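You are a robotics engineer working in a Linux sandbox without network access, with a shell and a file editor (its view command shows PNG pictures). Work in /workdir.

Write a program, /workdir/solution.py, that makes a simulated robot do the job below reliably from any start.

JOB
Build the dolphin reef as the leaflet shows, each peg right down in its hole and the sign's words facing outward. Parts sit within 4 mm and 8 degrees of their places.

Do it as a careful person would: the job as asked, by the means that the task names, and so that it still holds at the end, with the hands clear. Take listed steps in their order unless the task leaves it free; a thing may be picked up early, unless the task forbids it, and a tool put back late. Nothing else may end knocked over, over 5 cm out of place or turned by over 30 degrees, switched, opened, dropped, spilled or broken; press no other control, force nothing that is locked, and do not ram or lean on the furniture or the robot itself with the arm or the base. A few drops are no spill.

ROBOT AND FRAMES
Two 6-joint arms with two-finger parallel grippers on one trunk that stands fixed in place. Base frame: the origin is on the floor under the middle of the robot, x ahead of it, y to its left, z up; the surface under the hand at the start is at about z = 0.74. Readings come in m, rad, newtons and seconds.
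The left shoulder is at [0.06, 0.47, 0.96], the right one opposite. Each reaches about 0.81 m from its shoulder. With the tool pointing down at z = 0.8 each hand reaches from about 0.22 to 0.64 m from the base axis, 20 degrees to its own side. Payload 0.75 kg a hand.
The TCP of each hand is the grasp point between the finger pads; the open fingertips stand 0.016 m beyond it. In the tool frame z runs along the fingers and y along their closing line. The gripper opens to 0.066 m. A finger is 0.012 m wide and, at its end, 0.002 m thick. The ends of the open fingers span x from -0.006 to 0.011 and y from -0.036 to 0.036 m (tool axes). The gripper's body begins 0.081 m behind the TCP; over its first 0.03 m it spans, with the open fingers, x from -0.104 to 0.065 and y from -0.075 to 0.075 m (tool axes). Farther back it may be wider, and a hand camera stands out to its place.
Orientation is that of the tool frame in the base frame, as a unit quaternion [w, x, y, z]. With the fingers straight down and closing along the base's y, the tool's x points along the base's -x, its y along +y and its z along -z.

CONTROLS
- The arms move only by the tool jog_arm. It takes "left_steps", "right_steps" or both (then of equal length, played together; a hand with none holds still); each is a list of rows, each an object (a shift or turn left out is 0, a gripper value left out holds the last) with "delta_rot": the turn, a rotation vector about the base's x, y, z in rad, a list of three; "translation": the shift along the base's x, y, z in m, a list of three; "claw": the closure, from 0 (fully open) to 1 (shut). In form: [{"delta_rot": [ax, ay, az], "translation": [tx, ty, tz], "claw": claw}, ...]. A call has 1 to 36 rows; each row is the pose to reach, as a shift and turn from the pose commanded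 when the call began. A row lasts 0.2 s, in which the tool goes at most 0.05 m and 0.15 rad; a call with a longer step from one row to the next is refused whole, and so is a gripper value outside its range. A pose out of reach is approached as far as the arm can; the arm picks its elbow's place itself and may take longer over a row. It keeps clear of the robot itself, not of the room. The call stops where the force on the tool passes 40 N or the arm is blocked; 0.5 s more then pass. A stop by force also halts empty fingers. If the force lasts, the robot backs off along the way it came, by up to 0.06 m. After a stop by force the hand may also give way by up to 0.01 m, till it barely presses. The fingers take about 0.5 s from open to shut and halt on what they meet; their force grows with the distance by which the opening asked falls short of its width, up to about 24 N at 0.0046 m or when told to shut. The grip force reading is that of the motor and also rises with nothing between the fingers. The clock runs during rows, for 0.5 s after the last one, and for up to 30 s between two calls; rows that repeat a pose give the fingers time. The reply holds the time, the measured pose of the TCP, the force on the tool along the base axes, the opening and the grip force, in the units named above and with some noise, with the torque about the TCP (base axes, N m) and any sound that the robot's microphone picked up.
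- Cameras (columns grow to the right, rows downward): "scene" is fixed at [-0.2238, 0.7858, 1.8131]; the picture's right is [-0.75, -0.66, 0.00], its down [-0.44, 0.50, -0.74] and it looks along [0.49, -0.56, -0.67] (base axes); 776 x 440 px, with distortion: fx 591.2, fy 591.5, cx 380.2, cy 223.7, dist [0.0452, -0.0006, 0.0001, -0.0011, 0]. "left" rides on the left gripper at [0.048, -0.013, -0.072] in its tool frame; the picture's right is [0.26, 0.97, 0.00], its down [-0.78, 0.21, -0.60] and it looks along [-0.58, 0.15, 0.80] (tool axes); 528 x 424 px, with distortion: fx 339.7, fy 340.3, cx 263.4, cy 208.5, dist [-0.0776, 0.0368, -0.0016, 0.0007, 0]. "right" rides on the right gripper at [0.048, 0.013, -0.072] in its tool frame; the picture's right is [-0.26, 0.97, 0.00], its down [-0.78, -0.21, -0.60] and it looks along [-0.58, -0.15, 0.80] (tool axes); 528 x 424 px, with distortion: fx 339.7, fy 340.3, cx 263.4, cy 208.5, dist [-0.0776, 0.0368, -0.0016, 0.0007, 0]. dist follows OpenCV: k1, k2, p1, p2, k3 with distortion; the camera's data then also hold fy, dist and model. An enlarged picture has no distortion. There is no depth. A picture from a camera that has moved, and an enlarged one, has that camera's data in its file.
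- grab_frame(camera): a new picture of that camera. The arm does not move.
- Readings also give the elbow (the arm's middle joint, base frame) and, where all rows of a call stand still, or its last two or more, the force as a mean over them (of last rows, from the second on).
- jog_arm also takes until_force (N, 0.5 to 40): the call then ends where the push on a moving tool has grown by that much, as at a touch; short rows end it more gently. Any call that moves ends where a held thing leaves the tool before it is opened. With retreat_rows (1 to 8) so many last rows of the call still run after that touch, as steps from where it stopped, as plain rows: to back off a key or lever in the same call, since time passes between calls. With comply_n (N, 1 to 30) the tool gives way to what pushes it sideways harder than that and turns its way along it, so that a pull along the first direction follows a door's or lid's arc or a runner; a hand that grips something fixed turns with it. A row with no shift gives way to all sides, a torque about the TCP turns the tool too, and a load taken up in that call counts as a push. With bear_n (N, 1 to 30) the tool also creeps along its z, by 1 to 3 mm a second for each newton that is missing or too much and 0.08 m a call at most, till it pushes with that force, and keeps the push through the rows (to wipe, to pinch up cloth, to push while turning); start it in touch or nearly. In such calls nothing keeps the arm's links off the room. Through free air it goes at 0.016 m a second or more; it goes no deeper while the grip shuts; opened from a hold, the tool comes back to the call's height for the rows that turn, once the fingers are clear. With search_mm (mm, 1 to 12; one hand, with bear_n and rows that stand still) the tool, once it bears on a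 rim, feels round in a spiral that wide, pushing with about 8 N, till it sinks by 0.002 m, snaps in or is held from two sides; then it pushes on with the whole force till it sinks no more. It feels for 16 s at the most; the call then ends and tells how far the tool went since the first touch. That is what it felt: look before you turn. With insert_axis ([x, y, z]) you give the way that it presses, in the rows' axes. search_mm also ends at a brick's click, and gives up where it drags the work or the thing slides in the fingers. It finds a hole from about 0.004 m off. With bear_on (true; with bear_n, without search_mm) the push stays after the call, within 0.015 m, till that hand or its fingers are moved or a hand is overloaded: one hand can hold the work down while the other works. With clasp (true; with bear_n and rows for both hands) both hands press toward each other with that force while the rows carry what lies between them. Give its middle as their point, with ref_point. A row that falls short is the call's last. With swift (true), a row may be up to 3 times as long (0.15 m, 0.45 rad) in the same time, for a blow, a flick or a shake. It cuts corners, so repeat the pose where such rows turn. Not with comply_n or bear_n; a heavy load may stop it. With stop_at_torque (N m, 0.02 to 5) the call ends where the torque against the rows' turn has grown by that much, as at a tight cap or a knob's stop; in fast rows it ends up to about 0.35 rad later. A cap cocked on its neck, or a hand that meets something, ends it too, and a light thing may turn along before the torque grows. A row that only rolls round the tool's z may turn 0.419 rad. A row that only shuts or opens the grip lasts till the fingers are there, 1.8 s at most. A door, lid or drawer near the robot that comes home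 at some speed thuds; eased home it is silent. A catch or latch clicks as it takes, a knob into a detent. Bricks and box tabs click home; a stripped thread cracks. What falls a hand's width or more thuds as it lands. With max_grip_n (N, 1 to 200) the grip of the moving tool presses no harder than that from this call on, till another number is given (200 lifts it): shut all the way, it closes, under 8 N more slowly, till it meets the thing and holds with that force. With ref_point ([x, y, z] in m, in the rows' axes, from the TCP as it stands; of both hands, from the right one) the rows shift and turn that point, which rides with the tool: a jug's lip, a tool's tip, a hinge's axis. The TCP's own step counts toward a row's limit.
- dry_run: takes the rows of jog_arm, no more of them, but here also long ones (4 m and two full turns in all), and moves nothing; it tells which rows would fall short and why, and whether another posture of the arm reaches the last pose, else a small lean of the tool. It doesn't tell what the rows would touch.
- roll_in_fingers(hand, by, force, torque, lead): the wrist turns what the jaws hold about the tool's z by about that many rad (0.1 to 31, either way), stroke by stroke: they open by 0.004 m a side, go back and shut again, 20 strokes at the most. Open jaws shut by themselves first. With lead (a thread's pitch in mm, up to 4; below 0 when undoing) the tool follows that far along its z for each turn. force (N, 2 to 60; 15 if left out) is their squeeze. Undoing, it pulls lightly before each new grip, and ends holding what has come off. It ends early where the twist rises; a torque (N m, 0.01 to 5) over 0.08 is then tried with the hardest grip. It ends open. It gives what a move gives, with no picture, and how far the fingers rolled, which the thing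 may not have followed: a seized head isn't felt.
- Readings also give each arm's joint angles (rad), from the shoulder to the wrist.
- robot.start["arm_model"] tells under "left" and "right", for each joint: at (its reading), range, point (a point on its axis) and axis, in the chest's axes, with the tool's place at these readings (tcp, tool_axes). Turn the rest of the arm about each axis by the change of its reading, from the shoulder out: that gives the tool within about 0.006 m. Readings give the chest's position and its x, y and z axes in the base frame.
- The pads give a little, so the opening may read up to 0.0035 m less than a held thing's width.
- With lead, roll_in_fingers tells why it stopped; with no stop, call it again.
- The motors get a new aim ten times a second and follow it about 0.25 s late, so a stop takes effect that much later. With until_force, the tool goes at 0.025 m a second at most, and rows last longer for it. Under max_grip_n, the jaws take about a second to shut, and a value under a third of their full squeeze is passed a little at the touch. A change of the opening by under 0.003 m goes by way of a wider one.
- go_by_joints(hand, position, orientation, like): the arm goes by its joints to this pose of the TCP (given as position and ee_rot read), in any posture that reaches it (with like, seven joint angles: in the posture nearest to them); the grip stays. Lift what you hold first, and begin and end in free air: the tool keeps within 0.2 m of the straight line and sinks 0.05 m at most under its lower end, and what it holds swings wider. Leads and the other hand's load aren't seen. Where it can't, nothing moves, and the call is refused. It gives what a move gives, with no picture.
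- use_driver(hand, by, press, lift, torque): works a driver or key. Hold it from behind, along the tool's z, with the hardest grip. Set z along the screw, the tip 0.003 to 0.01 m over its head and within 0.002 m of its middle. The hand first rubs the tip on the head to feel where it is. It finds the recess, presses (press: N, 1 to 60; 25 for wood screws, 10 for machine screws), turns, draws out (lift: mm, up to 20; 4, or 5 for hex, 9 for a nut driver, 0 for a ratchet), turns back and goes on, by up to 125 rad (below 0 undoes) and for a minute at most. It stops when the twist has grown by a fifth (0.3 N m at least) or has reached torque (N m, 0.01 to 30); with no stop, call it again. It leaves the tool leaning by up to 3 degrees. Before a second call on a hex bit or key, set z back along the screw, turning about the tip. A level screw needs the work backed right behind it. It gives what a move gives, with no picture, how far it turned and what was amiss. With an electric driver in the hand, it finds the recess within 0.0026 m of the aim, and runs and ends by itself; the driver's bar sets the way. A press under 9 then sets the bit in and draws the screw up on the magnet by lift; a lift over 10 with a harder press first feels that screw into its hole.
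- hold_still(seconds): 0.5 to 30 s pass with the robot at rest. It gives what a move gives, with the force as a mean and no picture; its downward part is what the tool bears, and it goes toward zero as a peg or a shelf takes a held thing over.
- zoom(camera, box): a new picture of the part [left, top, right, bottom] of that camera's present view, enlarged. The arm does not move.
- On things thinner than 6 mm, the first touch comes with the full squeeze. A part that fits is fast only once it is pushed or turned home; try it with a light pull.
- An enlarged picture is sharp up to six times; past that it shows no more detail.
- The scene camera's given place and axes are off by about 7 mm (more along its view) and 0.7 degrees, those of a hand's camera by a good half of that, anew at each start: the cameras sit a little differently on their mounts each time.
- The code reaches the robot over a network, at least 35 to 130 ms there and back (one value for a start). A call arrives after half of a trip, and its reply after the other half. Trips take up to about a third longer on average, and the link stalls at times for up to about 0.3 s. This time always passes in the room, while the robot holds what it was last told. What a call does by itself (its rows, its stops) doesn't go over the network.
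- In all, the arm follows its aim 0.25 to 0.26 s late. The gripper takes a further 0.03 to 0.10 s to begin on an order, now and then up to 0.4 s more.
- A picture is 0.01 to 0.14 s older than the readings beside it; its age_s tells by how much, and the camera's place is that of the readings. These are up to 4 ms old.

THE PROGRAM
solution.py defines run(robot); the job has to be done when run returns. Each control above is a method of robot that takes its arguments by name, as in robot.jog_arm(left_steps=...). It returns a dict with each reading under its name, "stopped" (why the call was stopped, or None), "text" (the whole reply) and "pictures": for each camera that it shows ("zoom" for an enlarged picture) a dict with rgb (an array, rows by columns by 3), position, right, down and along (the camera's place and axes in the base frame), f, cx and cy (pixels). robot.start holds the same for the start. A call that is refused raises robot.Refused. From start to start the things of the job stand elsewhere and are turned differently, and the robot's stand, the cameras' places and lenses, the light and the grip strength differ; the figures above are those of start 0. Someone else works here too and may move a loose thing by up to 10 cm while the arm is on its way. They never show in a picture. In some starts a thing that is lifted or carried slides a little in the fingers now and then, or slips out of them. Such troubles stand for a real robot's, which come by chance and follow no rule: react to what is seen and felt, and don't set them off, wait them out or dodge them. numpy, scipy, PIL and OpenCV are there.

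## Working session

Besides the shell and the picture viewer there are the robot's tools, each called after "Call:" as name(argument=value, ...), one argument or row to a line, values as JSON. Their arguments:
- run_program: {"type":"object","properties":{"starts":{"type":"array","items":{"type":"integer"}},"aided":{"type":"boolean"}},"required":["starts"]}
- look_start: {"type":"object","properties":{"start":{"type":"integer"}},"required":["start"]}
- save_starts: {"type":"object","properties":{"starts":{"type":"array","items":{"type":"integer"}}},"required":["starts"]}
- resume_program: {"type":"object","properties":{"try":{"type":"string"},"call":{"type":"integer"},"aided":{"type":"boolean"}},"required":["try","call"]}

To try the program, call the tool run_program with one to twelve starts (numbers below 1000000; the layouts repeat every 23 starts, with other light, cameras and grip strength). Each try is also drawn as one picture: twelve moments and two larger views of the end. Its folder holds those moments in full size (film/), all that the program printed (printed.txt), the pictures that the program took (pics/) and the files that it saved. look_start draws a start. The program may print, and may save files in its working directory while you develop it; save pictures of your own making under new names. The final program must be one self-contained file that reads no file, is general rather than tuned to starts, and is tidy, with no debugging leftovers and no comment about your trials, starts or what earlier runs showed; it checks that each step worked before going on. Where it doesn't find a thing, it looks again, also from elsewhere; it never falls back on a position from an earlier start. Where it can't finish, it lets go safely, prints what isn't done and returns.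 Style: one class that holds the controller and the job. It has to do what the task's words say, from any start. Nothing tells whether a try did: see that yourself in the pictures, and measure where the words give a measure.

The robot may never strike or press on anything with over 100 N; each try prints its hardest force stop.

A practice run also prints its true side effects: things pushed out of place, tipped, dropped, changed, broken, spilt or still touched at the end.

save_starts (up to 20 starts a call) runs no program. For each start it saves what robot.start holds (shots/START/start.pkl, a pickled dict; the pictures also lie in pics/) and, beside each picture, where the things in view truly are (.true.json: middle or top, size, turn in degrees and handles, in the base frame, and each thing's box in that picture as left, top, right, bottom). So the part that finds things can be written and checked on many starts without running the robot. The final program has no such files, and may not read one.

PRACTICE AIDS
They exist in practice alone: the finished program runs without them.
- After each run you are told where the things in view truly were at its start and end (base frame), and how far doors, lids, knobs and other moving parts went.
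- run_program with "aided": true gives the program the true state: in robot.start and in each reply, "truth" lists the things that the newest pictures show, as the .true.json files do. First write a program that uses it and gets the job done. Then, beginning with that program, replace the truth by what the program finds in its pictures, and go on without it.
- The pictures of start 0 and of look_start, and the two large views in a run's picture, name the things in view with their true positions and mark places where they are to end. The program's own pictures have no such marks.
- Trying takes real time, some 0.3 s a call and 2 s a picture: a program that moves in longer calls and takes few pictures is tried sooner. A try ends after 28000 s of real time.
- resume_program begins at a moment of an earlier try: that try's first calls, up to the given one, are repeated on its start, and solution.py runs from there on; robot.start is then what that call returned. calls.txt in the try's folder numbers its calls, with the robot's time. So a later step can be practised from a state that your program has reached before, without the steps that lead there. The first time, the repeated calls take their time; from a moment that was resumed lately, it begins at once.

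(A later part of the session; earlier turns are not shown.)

```bash
cd /workdir && cat src/e_belief.py src/f_motion.py
```

```text
class Trouble(Exception):
    """A step did not work out."""


class ReefBuilder:
    """Builds the dolphin reef.

    One Kalman filter holds where the cameras, hands and things truly are. Each of them is a node with a pose in
    its parent's frame; pictures correct the nodes by matching the outlines of their shapes to edges.
    """

    def __init__(self, robot):
        self.robot = robot
        self.solids = {name: make_solid(*shape) for name, shape in SHAPES.items()}
        self.fields = {name: distance_field(solid) for name, solid in self.solids.items()}
        self.corners = {part: spread_points(self.solids[part].verts, 40) for part in LEAFLET}
        self.grips = {part: make_grips(part, self.fields[part]) for part in LEAFLET}
        self.rests = {part: rest_turns(self.solids[part], self.fields[part]) for part in LEAFLET}
        self.solids.update({name: make_solid(*finger_shape(side)) for name, (_, side) in FINGERS.items()})
        self.zones = {name: make_solid([(points, "")]) for name, points in KEEP_OUT.items()}
        self.whites = {camera: table_white(picture["rgb"]) for camera, picture in robot.start["pictures"].items()}
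        self.local, self.parent, self.cov = {}, {}, np.zeros((STATES, STATES))
        self.bends = {hand: np.zeros(12) for hand in HANDS}
        self.joints, self.opening, self.aim, self.grip = {}, {}, {}, {}
        self.riders = {part: hole_of(DRYING, part) for part in DRYING}
        self.tried_grips = {part: [] for part in LEAFLET}
        self.bench, self.last_seen, self.done = None, None, []
        self.random = np.random.default_rng(0)
        self.put("scene", None, camera_pose(robot.start["pictures"]["scene"]), (7, 7, 12), 0.7)
        for hand in HANDS:
            self.aim[hand] = read_pose(robot.start, hand)
            self.put(f"{hand} arm", None, shift(*SHOULDERS[hand]), 1.2, 0.12)
            self.put(hand, f"{hand} arm", np.eye(4), 0.6, 0.2)
            mount = inv(self.aim[hand]) @ camera_pose(robot.start["pictures"][hand])
            self.put(f"{hand} camera", hand, mount, (2.5, 2.5, 4.5), 0.3)
            offsets, sags = (12, 14, 14, 45, 35, 50), (0, 2, 4, 10, 8, 0)
            self.cov[BEND_SLOTS[hand], BEND_SLOTS[hand]] = np.diag(np.square(np.r_[offsets, sags] / 1000))
        self.read(robot.start)

    # ------------------------------------------------------------ where things are

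    def put(self, name, parent, local, mm, degrees):
        """Sets a node anew, with that much doubt."""
        self.local[name], self.parent[name] = local, parent
        self.cov[SLOTS[name]] = self.cov[:, SLOTS[name]] = 0
        self.loosen(name, mm, degrees)

    def loosen(self, name, mm, degrees, axes=np.eye(4)):
        """Adds doubt to a node, along and about the axes of a frame given in the node's own."""
        spread = adjoint(axes) * np.r_[np.ones(3) * mm * MM, np.ones(3) * degrees * DEG]
        self.cov[SLOTS[name], SLOTS[name]] += spread @ spread.T

    def place(self, name):
        """The node's pose in the robot's base frame."""
        if name is None:
            return np.eye(4)
        if name in HANDS:
            return self.true_pose(name, self.joints[name])
        return self.place(self.parent[name]) @ self.local[name]

    def sensitivity(self, name):
        """How the filter's states move the node, as a twist in its own frame."""
        if name is None:
            return np.zeros((6, STATES))
        J = self.sensitivity(self.parent[name])
        if name in HANDS:
            J = adjoint(inv(self.place(name)) @ self.place(self.parent[name])) @ J
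            twists = joint_twists(name, self.joints[name] + self.bending(name, self.joints[name]))
            J[:, BEND_SLOTS[name]] = np.hstack([twists, twists * joint_loads(name, self.joints[name])])
        else:
            J = adjoint(inv(self.local[name])) @ J
        J[:, SLOTS[name]] += np.eye(6)
        return J

    def relative(self, name, frame):
        """The node's pose in another's frame, and how the states move it there."""
        T = inv(self.place(frame)) @ self.place(name)
        return T, self.sensitivity(name) - adjoint(inv(T)) @ self.sensitivity(frame)

    def attach(self, name, parent):
        """From now on the node moves with this parent."""
        change = np.eye(STATES)
        self.local[name], change[SLOTS[name]] = self.relative(name, parent)
        self.parent[name], self.cov = parent, change @ self.cov @ change.T

    def belief(self):
        return dict(self.local), dict(self.parent), dict(self.bends), self.cov.copy()

    def believe(self, belief, change=None):
        """Returns to a belief, with its states changed by so much."""
        self.local, self.parent, self.bends, self.cov = (part.copy() for part in belief)
        if change is not None:
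            self.local = {name: T @ from_twist(change[SLOTS[name]]) for name, T in self.local.items()}
            self.bends = {hand: bends + change[BEND_SLOTS[hand]] for hand, bends in self.bends.items()}

    def bending(self, hand, q):
        """How far the joints truly are from their readings."""
        return self.bends[hand][:6] + self.bends[hand][6:] * joint_loads(hand, q)

    def true_pose(self, hand, q):
        footing = self.local[f"{hand} arm"] @ shift(*-SHOULDERS[hand])
        return footing @ tool_pose(hand, q + self.bending(hand, q)) @ self.local[hand]

    def joints_for(self, hand, T):
        """The joint readings at which the tool truly has this pose."""
        footing = self.local[f"{hand} arm"] @ shift(*-SHOULDERS[hand])
        q = solve_arm(hand, inv(footing) @ T @ inv(self.local[hand]))
        return q - self.bending(hand, q - self.bends[hand][:6])

    def read(self, reply):
        """Takes in a reply's readings; what was learnt about a hand's momentary error fades as it moves."""
        for hand in HANDS:
            q = read_joints(reply, hand)
            keep, slot = np.exp(-norm(q - self.joints.get(hand, q)) / 1.5), SLOTS[hand]
            self.local[hand] = from_twist(keep * to_twist(self.local[hand]))
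            self.cov[slot] *= keep
            self.cov[:, slot] *= keep
            self.loosen(hand, *np.sqrt(1 - keep ** 2) * np.array([0.6, 0.2]))
            self.joints[hand], self.opening[hand] = q, max(reply[f"{hand}_opening"], 0)
        for finger, (hand, side) in FINGERS.items():
            self.put(finger, hand, shift(0, side * self.opening[hand] / 2, 0), (0, 0.2, 0), 0)

    def things(self):
        return [name for name in SHAPES if name in self.local]

    def held(self, hand):
        return next((part for part in LEAFLET if self.parent.get(part) == hand), None)

    def middle(self, name):
        return apply(self.place(name), self.solids[name].centre)

    def zone_places(self):
        """The poses of the room that is kept out of, as far as they are known."""
        bench = self.place("base") if self.bench is None and "base" in self.local else self.bench
        return {name: bench for name in self.zones if bench is not None} | {"stand": np.eye(4)}

    def balls(self, hand, q=None, opening=None):
        """Balls that cover a hand and its arm, as they are or at other joint readings."""
        q = self.joints[hand] if q is None else q
        front = gripper_balls(hand, self.true_pose(hand, q), self.opening[hand] if opening is None else opening)
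        rear = arm_balls(hand, q)
        return np.concatenate([front[0], rear[0]], -2), np.concatenate([front[1], rear[1]])

    # ------------------------------------------------------------ seeing

    def look(self, camera, at=None, size=None):
        """A picture about so high around a point, or the camera's whole view."""
        lens = self.robot.start["pictures"][camera]
        node = camera if camera == "scene" else f"{camera} camera"
        whole = np.array(lens["rgb"].shape[1::-1])
        middle = half = whole / 2
        if at is not None:
            seen = apply(inv(self.place(node)), at)
            scale = lens["f"] / max(seen[2], 0.02)
            half = half * np.clip(scale * size / whole[1], 1 / 6, 1)
            middle = np.clip((lens["cx"], lens["cy"]) + scale * seen[:2], half, whole - half)
        reply = self.robot.zoom(camera=camera, box=np.r_[middle - half, middle + half].round().astype(int).tolist())
        if camera in HANDS:
            self.loosen(camera, 0.15, 0.07)
        return make_view(node, reply["pictures"]["zoom"], self.whites[camera])

    def screens(self, camera):
        """All that can hide something from a camera: solids with their poses, and the arms' balls."""
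        solids = {name: (self.solids[name], self.place(name)) for name in self.things() + list(FINGERS)}
        solids.update({name: (self.zones[name], T) for name, T in self.zone_places().items() if name in OPAQUE})
        centres, radii = map(np.concatenate, zip(*(self.balls(h) for h in HANDS if camera != f"{h} camera")))
        return solids, centres[radii > 13 * MM], radii[radii > 13 * MM]

    def trace(self, view, name, screens, spacing=5):
        """The points of a node's outline that the view should show, or None."""
        solid, camera = self.solids[name], self.place(view.camera)
        T = inv(camera) @ screens[0][name][1]
        centre = apply(T, solid.centre)
        depth = max(centre[2], 0.06)
        if centre[2] < -solid.radius or name not in FINGERS and np.any(
                np.abs(project(view, centre) - view.size / 2) > view.size / 2 + 1.5 * view.f * solid.radius / depth):
            return None
        pitch = max(spacing * depth / view.f, 0.8 * MM) * (2 if name in FIXTURES else 1)
        points, normals, edges = outline(solid, inv(T)[:3, 3], pitch)
        pixels, directions, gradients = pixel_gradients(view, T, points, normals)
        shown = np.all((pixels > 4) & (pixels < view.size - 5), 1) & (apply(T, points)[:, 2] > 0.03)
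        shown[shown] = in_sight(screens, camera[:3, 3], apply(camera @ T, points[shown]), name)
        if shown.sum() < 10:
            return None
        return SimpleNamespace(
            view=view, name=name, pose=T, lift=self.relative(name, view.camera)[1], share=shown.mean(),
            points=points[shown], normals=normals[shown], pixels=pixels[shown], directions=directions[shown],
            gradients=gradients[shown], paints=solid.paint[edges[shown]], pixel_size=depth / view.f)

    def traces(self, views, names, spacing=5):
        screens = {camera: self.screens(camera) for camera in {view.camera for view in views}}
        traces = (self.trace(view, name, screens[view.camera], spacing) for view in views for name in names)
        return [trace for trace in traces if trace]

    def fit(self, views, names, least=POOR_FIT):
        """Matches the nodes' outlines to the views; gives how well they fit, and keeps a good enough fit."""
        traces = self.traces(views, names, 9)
        if not traces:
            return 0
        prior, results, lift = self.belief(), [], max(traces, key=lambda trace: len(trace.points)).lift
        changes, step = rough_matches([t for t in traces if t.view is traces[0].view], self.cov, self.random)
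        spread = lift @ self.cov @ lift.T + 1e-8 * np.eye(6)
        for change in changes:
            quality, change = self.refine(views, names, prior, change, step)
            surprise = lift @ change @ np.linalg.solve(spread, lift @ change)
            results.append((quality - 0.002 * min(surprise, 60), quality, self.belief()))
            if quality > 0.65:
                break
        _, quality, belief = max(results, key=lambda result: result[0])
        self.believe(belief if quality >= least else prior)
        return quality

    def refine(self, views, names, prior, change, step):
        """An iterated Kalman update from edges, from coarse to fine."""
        for step in [s for s in (6, 4, 3, 2) if s <= step and (s == step or s % 2 == 0)] + [1] * (1 + (step > 1)):
            self.believe(prior, change)
            traces = self.traces(views, names, 5 if step == 1 else 7)
            if not traces:
                return 0, change
            change, cov, sureness = edge_update(traces, self.cov, change, step)
        self.believe(prior, change)
        self.cov = cov
        return np.concatenate(sureness).mean(), change

    # ------------------------------------------------------------ moving

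    def free_room(self, points, radii, ignore=()):
        """How far sets of balls stay from the table, the things and the room that is kept out of."""
        gaps = points[..., 2] - TABLE
        for name, T in self.zone_places().items():
            planes = self.zones[name].planes[0] @ inv(T)
            gaps = np.minimum(gaps, (points @ planes[:, :3].T + planes[:, 3]).max(-1))
        for name in self.things():
            if name not in ignore:
                solid, local = self.solids[name], apply(inv(self.place(name)), points)
                near = norm(local - np.clip(local, solid.verts.min(0), solid.verts.max(0))) < radii + 0.03
                gaps[near] = np.minimum(gaps[near], distances(self.fields[name], local[near]))
        return np.minimum((gaps - radii).min(-1), 0.03)

    def clearance(self, hand, q, opening=None, ignore=(), alone=False):
        """How far an arm and its load stay from everything at joint readings q; alone leaves out the other arm."""
        part, (points, radii) = self.held(hand), self.balls(hand, q, opening)
        if part and part not in ignore:
            load = apply(self.true_pose(hand, q) @ self.local[part], self.corners[part])
            points, radii = np.concatenate([points, load], -2), np.r_[radii, np.full(load.shape[-2], MM)]
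        gaps = self.free_room(points, radii, (part, *ignore))
        return gaps if alone else np.minimum(gaps, ball_gaps(points, radii, *self.balls(OTHER[hand])))

    def route(self, hand, goal):
        """Postures through which an arm gets to the goal with room to spare."""
        ends = np.array([self.joints[hand], goal])
        poses, tight = self.true_pose(hand, ends), self.clearance(hand, ends)
        if tight[1] < -3 * MM:
            raise Trouble(f"there is no room for the {hand} arm")
        detours = [shift(-back, 0, up) @ poses @ shift(0, 0, -out)
                   for back, up, out in ((0, 0.04, 0), (0, 0, 0.06), (0.03, 0.1, 0), (0.1, 0.16, 0))]
        posts = np.vstack([ends, REST[hand], *(self.joints_for(hand, T) for T in detours)])
        for scatter in (0, 0.15, 0.35):
            pairs = posts[self.random.integers(len(posts), size=(2, 40 if scatter else 0))]
            posts = np.vstack([posts, pairs.mean(0) + scatter * self.random.normal(size=pairs[0].shape)])
            posts = np.vstack([ends, posts[2:][joint_room(posts[2:]) > 0]])
            posts = np.vstack([ends, posts[2:][self.clearance(hand, posts[2:]) > 8 * MM]])
            lengths = norm((posts[:, None] - posts) * (3, 3, 2, 1, 1, 0.5)) + 0.2
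            checked = set()
            while len(checked) < 250:
                before = dijkstra(lengths, indices=1, return_predecessors=True)[1]
                if before[0] < 0:
                    break
                stops = [0]
                while stops[-1] != 1:
                    stops.append(before[stops[-1]])
                for a, b in set(zip(stops, stops[1:])) - checked:
                    checked.add((a, b))
                    path = np.linspace(posts[a], posts[b], int(lengths[a, b] * 14) + 3)
                    away = norm(tool_pose(hand, path)[:, None, :3, 3] - tool_pose(hand, ends)[:, :3, 3])
                    if np.any(self.clearance(hand, path) < np.minimum(0.018, (tight + 0.12 * away).min(1) - 3 * MM)):
                        lengths[a, b] = lengths[b, a] = 0
                        break
                else:
                    return posts[stops[1:]]
        raise Trouble(f"the {hand} arm has no free way")

    def send(self, hand, aims, opening=None):
        """Commands the tool through poses, one a row."""
        aims = list(aims)
        while aims:
            start, rows = self.aim[hand], []
            while aims and len(rows) < 36 and (not rows or norm(np.array(rows[-1]["delta_rot"])) < 1.5):
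                self.aim[hand] = T = aims.pop(0)
                rows.append({"translation": (T - start)[:3, 3].tolist(),
                             "delta_rot": rotvec(T[:3, :3] @ start[:3, :3].T).tolist()})
                if opening is not None:
                    rows[-1]["claw"] = float(np.clip(1 - opening / WIDE_OPEN, 0, 1))
            reply = self.robot.jog_arm(**{f"{hand}_steps": rows})
            self.read(reply)
            if reply["stopped"]:
                self.aim[hand] = read_pose(reply, hand)
                raise Trouble(f"the {hand} arm was stopped: {reply['stopped']}")

    def follow(self, hand, path, relax=True):
        """Leads the joints through a path of readings, ahead of their friction; relaxed, they do not creep on."""
        path = np.vstack([self.joints[hand], path])
        if np.any(joint_room(path[1:]) < min(joint_room(path[0]), 0) - 0.06):
            raise Trouble(f"the {hand} arm cannot reach that far")
        stages = list(zip(path[1:], np.clip(np.diff(path, axis=0) * min(len(path) - 1, 4) / 0.0015, -1, 1)))
        aims = [self.aim[hand]]
        for q, way in stages + relax * [stages[-1], (path[-1], 0)]:
            aims += pose_steps(aims[-1], tool_pose(hand, q + friction_lead(hand, q, way)), 0.048, 0.14)
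        self.send(hand, aims[1:])

    def travel(self, hand, goal):
        """Takes an arm through free air to a posture; the other makes way unless it holds something."""
        path, other = [self.joints[hand]], OTHER[hand]
        if joint_room(goal) < -0.06:
            raise Trouble(f"the {hand} arm cannot reach that far")
        if goal is not REST[hand] and not self.held(other):
            if ball_gaps(*self.balls(hand, np.linspace(path[0], goal, 12)[3:]), *self.balls(other)).min() < 0.08:
                self.travel(other, REST[other])
        for post in self.route(hand, goal):
            poses = tool_pose(hand, np.linspace(path[-1], post, 9))
            strides = np.array([to_twist(T) for T in inv(poses[:-1]) @ poses[1:]])
            rows = int(8 * max(norm(strides[:, :3]).max() / 0.03, norm(strides[:, 3:]).max() / 0.095)) + 2
            path += list(path[-1] + (post - path[-1]) * ease(rows)[:, None])
        self.follow(hand, path[1:])

    def glide(self, hand, goal, stride=0.012, relax=True):
        """Moves the tool along a straight line to a true pose, slowing down at the end."""
        line = pose_steps(self.place(hand), goal, stride / 3, 0.02)
        self.follow(hand, self.joints_for(hand, np.array(line[-4::-3][::-1] + line[-2:])), relax)

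    def set_opening(self, hand, opening):
        self.send(hand, [self.aim[hand]] * 3, opening)

    def take_up_command(self, hand):
        """Commands the arm's present pose outright, so that the next rows start from a known one."""
        T = tool_pose(hand, self.joints[hand] + friction_lead(hand, self.joints[hand], 0))
        quaternion = np.roll(Rotation.from_matrix(T[:3, :3]).as_quat(), 1)
        self.read(self.robot.go_by_joints(hand=hand, position=T[:3, 3].tolist(), orientation=quaternion.tolist(),
                                          like=np.insert(self.joints[hand], 2, 0).tolist()))
        self.aim[hand] = T
```

```bash
cd /workdir && cat src/g_plan.py src/h_find.py
```

```text
    # ------------------------------------------------------------ planning

    def seat(self, part):
        """The pose in which a part is right down in its hole; a plant may stand either way round."""
        on, local = hole_of(LEAFLET, part)
        T = self.place(on) @ local
        backwards = part in PLANTS and part in self.local and self.place(part)[:3, 0] @ T[:3, 0] < 0
        return T @ pose(rz(np.pi * backwards))

    def grip_costs(self, hand, part, T, grips):
        """How awkward each grip is for taking or leaving the part at a pose; infinite where it cannot be done."""
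        tools = T @ grips.pose
        q = self.joints_for(hand, np.array([tools, shift(0, 0, 0.035) @ tools, tools @ shift(0, 0, -0.02),
                                            tools @ shift(0, 0, -STANDOFF)]))
        costs = np.where((np.abs(q - q[0]).max((0, 2)) < 0.9) & (grips.opening > 0), posture_cost(q).max(0), np.inf)
        able = np.isfinite(costs)
        if able.any():
            gaps = self.clearance(hand, q[:, able], grips.opening[able], (part,), alone=True).min(0)
            costs[able] += tightness(gaps, 0 if self.held(hand) else 2 * MM)
        return costs

    def meeting_costs(self, hand, part, meetings, grips):
        """How awkward each grip is with the part at each of some poses in the air."""
        tools = meetings[:, None] @ grips.pose
        q = self.joints_for(hand, tools)
        costs = posture_cost(q)
        able = costs < 3
        behind, (centres, radii, _) = self.joints_for(hand, tools[able] @ shift(0, 0, -STANDOFF)), hand_balls(hand)
        gaps = self.free_room(apply(tools[able], centres[-17::2]), radii[-17::2], (part,))
        smooth = np.abs(behind - q[able]).max(1) < 0.7
        costs[able] = np.maximum(costs[able], posture_cost(behind)) + tightness(gaps * smooth, 0.02)
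        return np.where(able, costs, np.inf)

    def plan_onward(self, hand, part, grips, handovers):
        """For each grip, the best way to the part's hole: its cost, where to carry the part, and the next grip."""
        seats = self.seat(part) @ pose(rz(np.pi * np.arange(1 + (part in PLANTS))))
        costs = np.array([self.grip_costs(hand, part, T, grips) for T in seats]) + grips.cost + grips.pose[:, 2, 0]
        plans = [(column.min(), seats[column.argmin()], None) for column in costs.T]
        if not handovers:
            return plans
        later = np.array([plan[0] for plan in self.plan_onward(OTHER[hand], part, self.grips[part], handovers - 1)])
        ranked = np.argsort(later)[:np.isfinite(later).sum()]
        if not len(ranked):
            return plans
        tried = np.r_[ranked[:90], self.random.permutation(ranked[90:])[:90]]
        takes, later = self.grips[part][tried], later[tried] + HANDOVER_COST
        heights = self.random.uniform(0.9, 1.06, 250)
        meetings = shift(0.33, 0, heights) @ pose(Rotation.random(len(heights), self.random).as_matrix())
        meetings = meetings @ shift(*-self.solids[part].centre)
        giving = self.meeting_costs(hand, part, meetings, grips) + 6 * (heights[:, None] - 0.9) + 0.2 * grips.cost
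        taking = self.meeting_costs(OTHER[hand], part, meetings, takes) + later
        takers = gripper_balls(OTHER[hand], takes.pose, takes.width)
        for k in np.flatnonzero(costs.min(0) > later.min()):
            gaps = ball_gaps(*takers, *gripper_balls(hand, grips[k].pose, grips[k].width))
            totals = giving[:, k, None] + taking + tightness(gaps, 4 * MM)
            meeting, take = np.unravel_index(totals.argmin(), totals.shape)
            if totals.min() < plans[k][0]:
                plans[k] = totals.min(), meetings[meeting], takes[take]
        return plans

    def plan_pick(self, part):
        """The hand and the grip with which a part is best taken from where it is, unlike those tried before."""
        grips, slews = self.grips[part], np.array([0, -0.2, 0.2, -0.4, 0.4][:1 if self.parent[part] else 5])
        variants, best = [askew(grips, self.fields[part], slew) for slew in slews], (np.inf, None, None)
        blame = sum(2 * np.exp(-np.square(grips.pose - tried).sum((1, 2))) for tried in self.tried_grips[part])
        picks = {hand: np.array([self.grip_costs(hand, part, self.place(part), variant) for variant in variants])
                 + 12 * np.abs(slews)[:, None] + blame for hand in HANDS}
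        for handovers, (hand, costs) in itertools.product(range(5), picks.items()):
            able = np.flatnonzero(costs.min(0) + handovers * (HANDOVER_COST + 2) < best[0])
            if len(able):
                totals = costs[:, able] + [plan[0] for plan in self.plan_onward(hand, part, grips[able], handovers)]
                slew, k = np.unravel_index(totals.argmin(), totals.shape)
                if totals.min() < best[0]:
                    best = totals.min(), hand, variants[slew][able[k]]
        if best[1] is None:
            raise Trouble(f"no hand can get the {part} to its hole")
        return best

    def plan_next(self, hand, part):
        """Where to carry a part as the hand now holds it, and the other hand's grip if that is to take it there."""
        best = (np.inf, None, None)
        for handovers in (0, 1, 1, 2, 3, 4):
            if handovers * (HANDOVER_COST + 2) < best[0]:
                best = min(best, *self.plan_onward(hand, part, self.present_grip(hand), handovers), key=lambda p: p[0])
        if best[0] == np.inf:
            raise Trouble(f"the {part} cannot get to its hole as it is held")
        return best[1:]

    def present_grip(self, hand):
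        """The grip with which a hand holds its part, as a list of one."""
        grip, T = self.grip[hand], inv(self.local[self.held(hand)])
        return np.rec.array([(T, T, grip.width, grip.opening, grip.cost)], GRIP)

    def plan_laying(self, hand):
        """A free place on the table where the hand can leave its part at rest."""
        part, grip = self.held(hand), self.present_grip(hand)
        solid = self.solids[part]
        spots = np.array([(x, -SIDE[hand] * y, TABLE) for x in (0.3, 0.35, 0.4) for y in np.arange(-0.1, 0.4, 0.05)])
        room = self.free_room(spots[:, None] + 0.1 * UP, np.array([0.06]), (part,))
        spots = spots[np.argsort(0.003 * self.random.normal(size=len(spots)) - room)[:8]]
        poses = [resting(solid, rz(self.random.uniform(0, 2 * np.pi)) @ R, spot)
                 for spot in spots for R in self.rests[part] for _ in range(10)]
        costs = [self.grip_costs(hand, part, T, grip)[0] + 30 * (apply(T, solid.centre)[2] - TABLE) for T in poses]
        if min(costs) == np.inf:
            raise Trouble(f"there is no place to lay the {part} down")
        return poses[np.argmin(costs)]

    def viewpoint(self, hand, points, skip=None, distance=0.2, dislike=lambda sight: 0):
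        """A posture in which the hand's camera sees the points, or None; dislike rates the lines of sight."""
        grid = np.meshgrid(np.arange(0, 360, 15) * DEG, np.array([12, 22, 35, 50, 70]) * DEG,
                           distance * np.array([1, 1.4, 2]), np.arange(0, 360, 20) * DEG, indexing="ij")
        bearing, dip, far, roll = (values.reshape(-1, 18) for values in grid)
        R = rz(bearing) @ ry(np.pi / 2 + dip) @ rz(roll)
        eyes = points.mean(0) - far[..., None] * R[..., 2]
        q = self.joints_for(hand, pose(R @ rx(-0.33), eyes) @ inv(self.local[f"{hand} camera"]))
        costs = 0.5 * posture_cost(q) + 0.1 * np.nan_to_num(norm(q - self.joints[hand])) + 4 * far + dislike(R[..., 2])
        screens, best = self.screens(f"{hand} camera"), (np.inf, None)
        for k in np.argsort(costs.min(1)):
            if costs[k].min() >= best[0]:
                break
            hidden = 1 - in_sight(screens, eyes[k, 0], points, skip).mean()
            able = costs[k] + 5 * hidden < best[0]
            if hidden < 0.6 and able.any():
                able[able] = self.clearance(hand, q[k, able]) > 0.025
                if able.any():
                    best = costs[k, able].min() + 5 * hidden, q[k, able][costs[k, able].argmin()]
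        return best[1]

    # ------------------------------------------------------------ finding

    def forget(self, name):
        """Gives a thing up for lost; what stands in its holes will be found again along with it."""
        spot = self.middle(name)
        for child in [child for child in self.things() if self.parent[child] == name]:
            rider = name, self.local[child]
            self.forget(child)
            self.riders[child] = rider
        self.last_seen = spot
        for record in (self.local, self.parent, self.riders):
            record.pop(name, None)

    def support(self, point):
        """The height of what lies under a point: a fixture's top or the table."""
        for name in set(FIXTURES) & set(self.local):
            if distances(self.fields[name], apply(inv(self.place(name)), point) * (1, 1, 0) - 0.01 * UP) < 0:
                return self.place(name)[2, 3]
        return TABLE

    def watch(self, camera, part=None, at=None, size=None):
        """Takes a picture and fits the camera to its own fingers and to all that stands still, but for the part."""
        view = self.look(camera, at, size)
        if at is None:
            self.fit([view], [finger for finger, (hand, _) in FINGERS.items() if hand == camera], 0.35)
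        self.fit([view], [name for name in self.things() if name != part and self.parent[name] not in HANDS], 0.3)
        return view

    def blobs(self, view, name):
        """Places on the bench where the view shows a thing's colour and nothing known accounts for it."""
        solid, camera, cell = self.solids[name], self.place(view.camera), 4 * MM
        x, y = np.meshgrid(np.arange(0.18, 0.86, cell), np.arange(-0.7, 0.62, cell))
        grid = np.dstack([x, y, np.full(x.shape, TABLE + 0.02)])
        pixels = project(view, apply(inv(camera), grid)).astype(np.float32)
        colours = cv2.remap(blurred(view, 2), pixels.clip(-9, 2000), None, cv2.INTER_LINEAR, None, cv2.BORDER_REPLICATE)
        score = likeness(colours, solid.coat) * np.all((pixels > 0) & (pixels < view.size), -1)
        solids, *balls = self.screens(view.camera)
        if name in LEAFLET:
            around = cv2.medianBlur(colours.clip(0, 255).astype(np.uint8), 25)
            score *= np.minimum(norm(np.log((colours + 15) / (around + 15.0))) / 0.4, 1) ** 2
            solids = {other: solid for other, solid in solids.items() if other not in FIXTURES}
        tinted = score > 0.1
        score[tinted] *= in_sight((solids, *balls), camera[:3, 3], 1.05 * grid[tinted] - 0.05 * camera[:3, 3])
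        score, spots = cv2.GaussianBlur(score, (0, 0), 10 if name in FIXTURES else 3.5), []
        while score.max() > 0.2 and len(spots) < 6:
            spots.append(grid.reshape(-1, 3)[score.argmax()])
            score[norm(grid - spots[-1]) < max(solid.radius, 0.05)] = 0
        return spots

    def guesses(self, view, name, spot, turns):
        """The few best new poses near a spot, of those turned so, as (score, name, pose)."""
        solid, camera, floor, found = self.solids[name], self.place(view.camera), self.support(spot), []
        eye, pixel = camera[:3, 3], project(view, apply(inv(camera), spot))
        stride, pitch = (6 * MM, solid.radius / 20) if name in FIXTURES else (1.6 * MM, solid.radius / 10)
        step, count = int(np.clip(view.f / norm(spot - eye) * stride, 1, 6)), int(solid.radius / stride) + 3

        def centred(R, pixel):
            T, ray = resting(solid, R, floor * UP), camera[:3, :3] @ np.r_[pixel - view.centre, view.f]
            return shift(*(eye + ray * (apply(T, solid.centre) - eye)[2] / ray[2])[:2], 0) @ T

        for R in turns:
            T = inv(camera) @ centred(R, pixel)
            points, normals, edges = outline(solid, inv(T)[:3, 3], pitch)
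            scores = shift_scores(view, *pixel_gradients(view, T, points, normals)[:2], solid.paint[edges], step, count)
            offset = step * (np.array(np.unravel_index(scores.argmax(), scores.shape)[::-1]) - count)
            T = centred(R, pixel + offset)
            if name not in self.local or norm(apply(T, solid.centre) - self.middle(name)) > 0.04:
                found.append((scores.max(), name, T))
        return sorted(found, key=lambda guess: -guess[0])[:5]

    def try_guess(self, view, name, T, on=None):
        """How well a thing agrees with the view once it is fitted from a guess, and the belief then.

        The guess has it loose, or in a hole of another thing. A fixture counts only with what stands in its holes.
        """
        prior, tilted, names = self.belief(), T[2, 2] < 0.9999, [name]
        handicap = 0.02 * tilted + (SURE_FIT - GOOD_FIT) * (name in self.local)
        if on:
            self.put(name, on, T, (0.5, 0.5, 4), 2)
        else:
            self.put(name, None, T, 0.05, 0.05)
            level = pose(T[:3, :3].T, self.solids[name].centre)
            self.loosen(name, (60, 60, 8 * tilted), (10 * tilted, 10 * tilted, 12), level)
        for part in LEAFLET:
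            if part in self.riders and self.riders[part][0] in names and part not in self.local:
                self.put(part, *self.riders[part], (0.5, 0.5, 0.2), (1, 1, 1.5))
                names.append(part)
        guess, results = self.belief(), []
        for step in (6, 3):
            self.refine([view], names, guess, np.zeros(STATES), step)
            own, *riders = (self.agreement(view, other) for other in names)
            results.append((min(own, 0.2 + max(riders, default=1)) - handicap, self.belief()))
        self.believe(prior)
        return max(results, key=lambda result: result[0])

    def kin(self, name):
        """The missing things and the loose parts that have the same paint as this one."""
        loose = [part for part in LEAFLET if part in self.local and not self.parent[part]]
        return [other for other in self.missing() + loose if self.solids[other].coat == self.solids[name].coat]

    def identify(self, view, names, spot, least=GOOD_FIT):
        """Finds which of some things the view shows near a spot, if any, and how it stands, lies or leans."""
        guesses, best = [], (least, self.belief())
        for name in names:
            turns = rz(np.arange(-135, -40, 5) * DEG) if name in FIXTURES else [
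                rz(yaw * DEG) @ R for R in self.rests[name] for yaw in range(0, 360, 15)]
            guesses += self.guesses(view, name, spot, turns)
            for on, T in (hole_of(table, name) for table in (LEAFLET, DRYING) if name in table):
                if on in self.local and norm((self.place(on) @ T)[:2, 3] - spot[:2]) < 0.15:
                    best = max(best, self.try_guess(view, name, T, on), key=lambda result: result[0])
        for scatter in (0.3, 0.15, 0):
            guesses = sorted(guesses, key=lambda guess: -guess[0])[:6]
            fair = max([0.22] + [0.8 * guess[0] for guess in guesses])
            fits = [self.try_guess(view, name, T) for score, name, T in guesses if score > fair]
            best = max([best, *fits], key=lambda result: result[0])
            if best[0] > SURE_FIT or fair < 0.3 or names[0] in FIXTURES or not scatter:
                break
            guesses = [leaning for _, name, T in guesses[:4] for leaning in self.guesses(
                view, name, apply(T, self.solids[name].centre),
                Rotation.from_rotvec(self.random.normal(0, scatter, (40, 3))).as_matrix() @ T[:3, :3])[:2]]
        self.believe(best[1])
        return best[0] > least

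    def agreement(self, view, name, whole=True):
        """How well a thing's outline lies on the view's edges; taken as a whole, less where much of it is hidden."""
        trace = self.trace(view, name, self.screens(view.camera))
        if trace is None:
            return 0
        step = int(np.clip(0.7 * MM / trace.pixel_size, 1, 3))
        edges = find_edges(view, trace.pixels, trace.directions, trace.paints, step, 4)
        sureness = match_edges(*edges, np.zeros(len(trace.pixels)), 1.5 * step)[1]
        return sureness.mean() * (min(1, 0.3 + trace.share) if whole else 1)

    def missing(self):
        return [name for name in (*FIXTURES, *LEAFLET) if name not in self.local and name not in self.riders]

    def review(self, view, part=None):
        """Forgets the loose things, other than the part, that should be in plain view and are not."""
        for trace in self.traces([view], [name for name in self.things() if not self.parent[name] and name != part]):
            if trace.share > 0.6 and len(trace.points) > 30 and self.agreement(view, trace.name) < POOR_FIT:
                self.forget(trace.name)

    def scan(self, camera):
        """Looks for the missing things with one camera from where it is, paint by paint."""
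        if camera in HANDS:
            self.open_wide(camera)
        view = self.watch(camera)
        self.review(view)
        for coat in dict.fromkeys(self.solids[name].coat for name in self.missing()):
            tried = []
            for _ in range(7):
                names = [name for name in self.missing() if self.solids[name].coat == coat]
                spots = names and [s for s in self.blobs(view, names[0]) if all(norm(s - t) > 0.04 for t in tried)]
                if not spots or len(tried) > len(names) + 1:
                    break
                closer = view if names[0] in FIXTURES else self.look(camera, spots[0], 0.22)
                if not self.identify(closer, self.kin(names[0]), spots[0]):
                    tried.append(spots[0])

    def survey(self):
        """Looks over the bench from above its near edge till nothing is missing."""
        for hand, y, yaw in LOOKOUTS:
            if self.missing() and not self.held(hand):
                camera = pose(rz(yaw * DEG) @ ry(146 * DEG) @ rz(np.pi / 2), (0.2, y, 1.16))
                self.travel(hand, self.joints_for(hand, camera @ inv(self.local[f"{hand} camera"])))
                self.scan(hand)

    def free_hand(self, spot):
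        """The empty hand on the side of a spot, or else the other."""
        hand = "right" if spot[1] < 0 else "left"
        return OTHER[hand] if self.held(hand) else hand

    def scan_over(self, spot):
        """Looks for the missing things from steeply above a spot."""
        hand = self.free_hand(spot)
        goal = self.viewpoint(hand, np.array([[*spot[:2], TABLE + 0.05]]), None, 0.3, lambda sight: 3 * sight[..., 2])
        if goal is not None:
            self.travel(hand, goal)
            self.scan(hand)

    def search(self):
        """Looks for the missing things from one place after another, first where one was last seen."""
        spots = [np.array([x, y]) for y in np.linspace(-0.5, 0.5, 7) for x in (0.35, 0.52, 0.68)]
        looks = [self.survey, functools.partial(self.scan, "scene")]
        if self.last_seen is not None:
            spots.sort(key=lambda spot: norm(spot - self.last_seen[:2]))
            looks.insert(0, functools.partial(self.scan_over, self.last_seen))
        for look in looks + [functools.partial(self.scan_over, spot) for spot in spots]:
            if not self.missing():
                return
            look()
        if self.missing():
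            raise Trouble(f"cannot find the {' or the '.join(self.missing())}")

    def read_sign(self, view):
        """Turns the sign's frame round where the view shows its words on the other face; tells whether it did."""
        T, camera = self.place("sign"), self.place(view.camera)
        facing = unit(apply(inv(T), camera[:3, 3]))[1]
        grid = np.stack(np.meshgrid(np.arange(-28, 29), [4 * np.sign(facing)], [7, 12, 13, 14, 19]), -1)[0]
        points = apply(T, grid * MM)
        pixels = project(view, apply(inv(camera), points)).astype(np.float32)
        shown = in_sight(self.screens(view.camera), camera[:3, 3], points.reshape(-1, 3), "sign").reshape(-1, 5).all(1)
        shown &= np.all((pixels > 0) & (pixels < view.size), (1, 2))
        if abs(facing) < 0.35 or shown.mean() < 0.4 or self.agreement(view, "sign", whole=False) < 0.3:
            return False
        light = np.log(cv2.remap(blurred(view, 2), pixels[shown], None, cv2.INTER_LINEAR).sum(-1) + 15)
        worded = np.median(light[:, ::4].mean(1) - light[:, 1:4].mean(1)) > 0.06
        if worded == (facing < 0):
            return False
        self.put("sign", self.parent["sign"], self.local["sign"] @ pose(rz(np.pi)), 1.5, 1.5)
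        return True

    def locate(self, view, part):
        """Fits a part to a view, and identifies it anew where it fits badly; tells whether it is there."""
        self.fit([view], [part])
        fit, before, spot = self.agreement(view, part, whole=False), self.belief(), self.middle(part)
        if self.parent[part]:
            return fit > POOR_FIT
        if fit < SURE_FIT:
            self.forget(part)
            if self.identify(view, self.kin(part), spot, max(fit + 0.05, GOOD_FIT)):
                return True
            self.believe(before)
        return fit > 0.3

    def inspect(self, part):
        """Takes a close look at a part, from its flat side if it may be, and searches for it if it has gone."""
        for _ in range(4):
            self.search()
            T, spot = self.place(part), self.middle(part)
            hand = self.free_hand(spot)
            goal = self.viewpoint(hand, apply(T, self.corners[part]), part, 0.26,
                                  lambda sight: 3 * np.abs(sight[..., 2] + 0.7) - 2 * np.abs(sight @ T[:3, 1]))
            if goal is None:
                return
            self.travel(hand, goal)
            self.open_wide(hand)
            self.review(self.watch(hand, part), part)
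            if part in self.local:
                self.loosen(part, (1, 1, 0.3), (0.5, 0.5, 2), pose(T[:3, :3].T))
                view = self.look(hand, spot, 0.2)
                if not self.locate(view, part):
                    self.forget(part)
                elif part == "sign":
                    self.read_sign(view)
            if not self.missing():
                return
        raise Trouble(f"the {part} cannot be made out")
```

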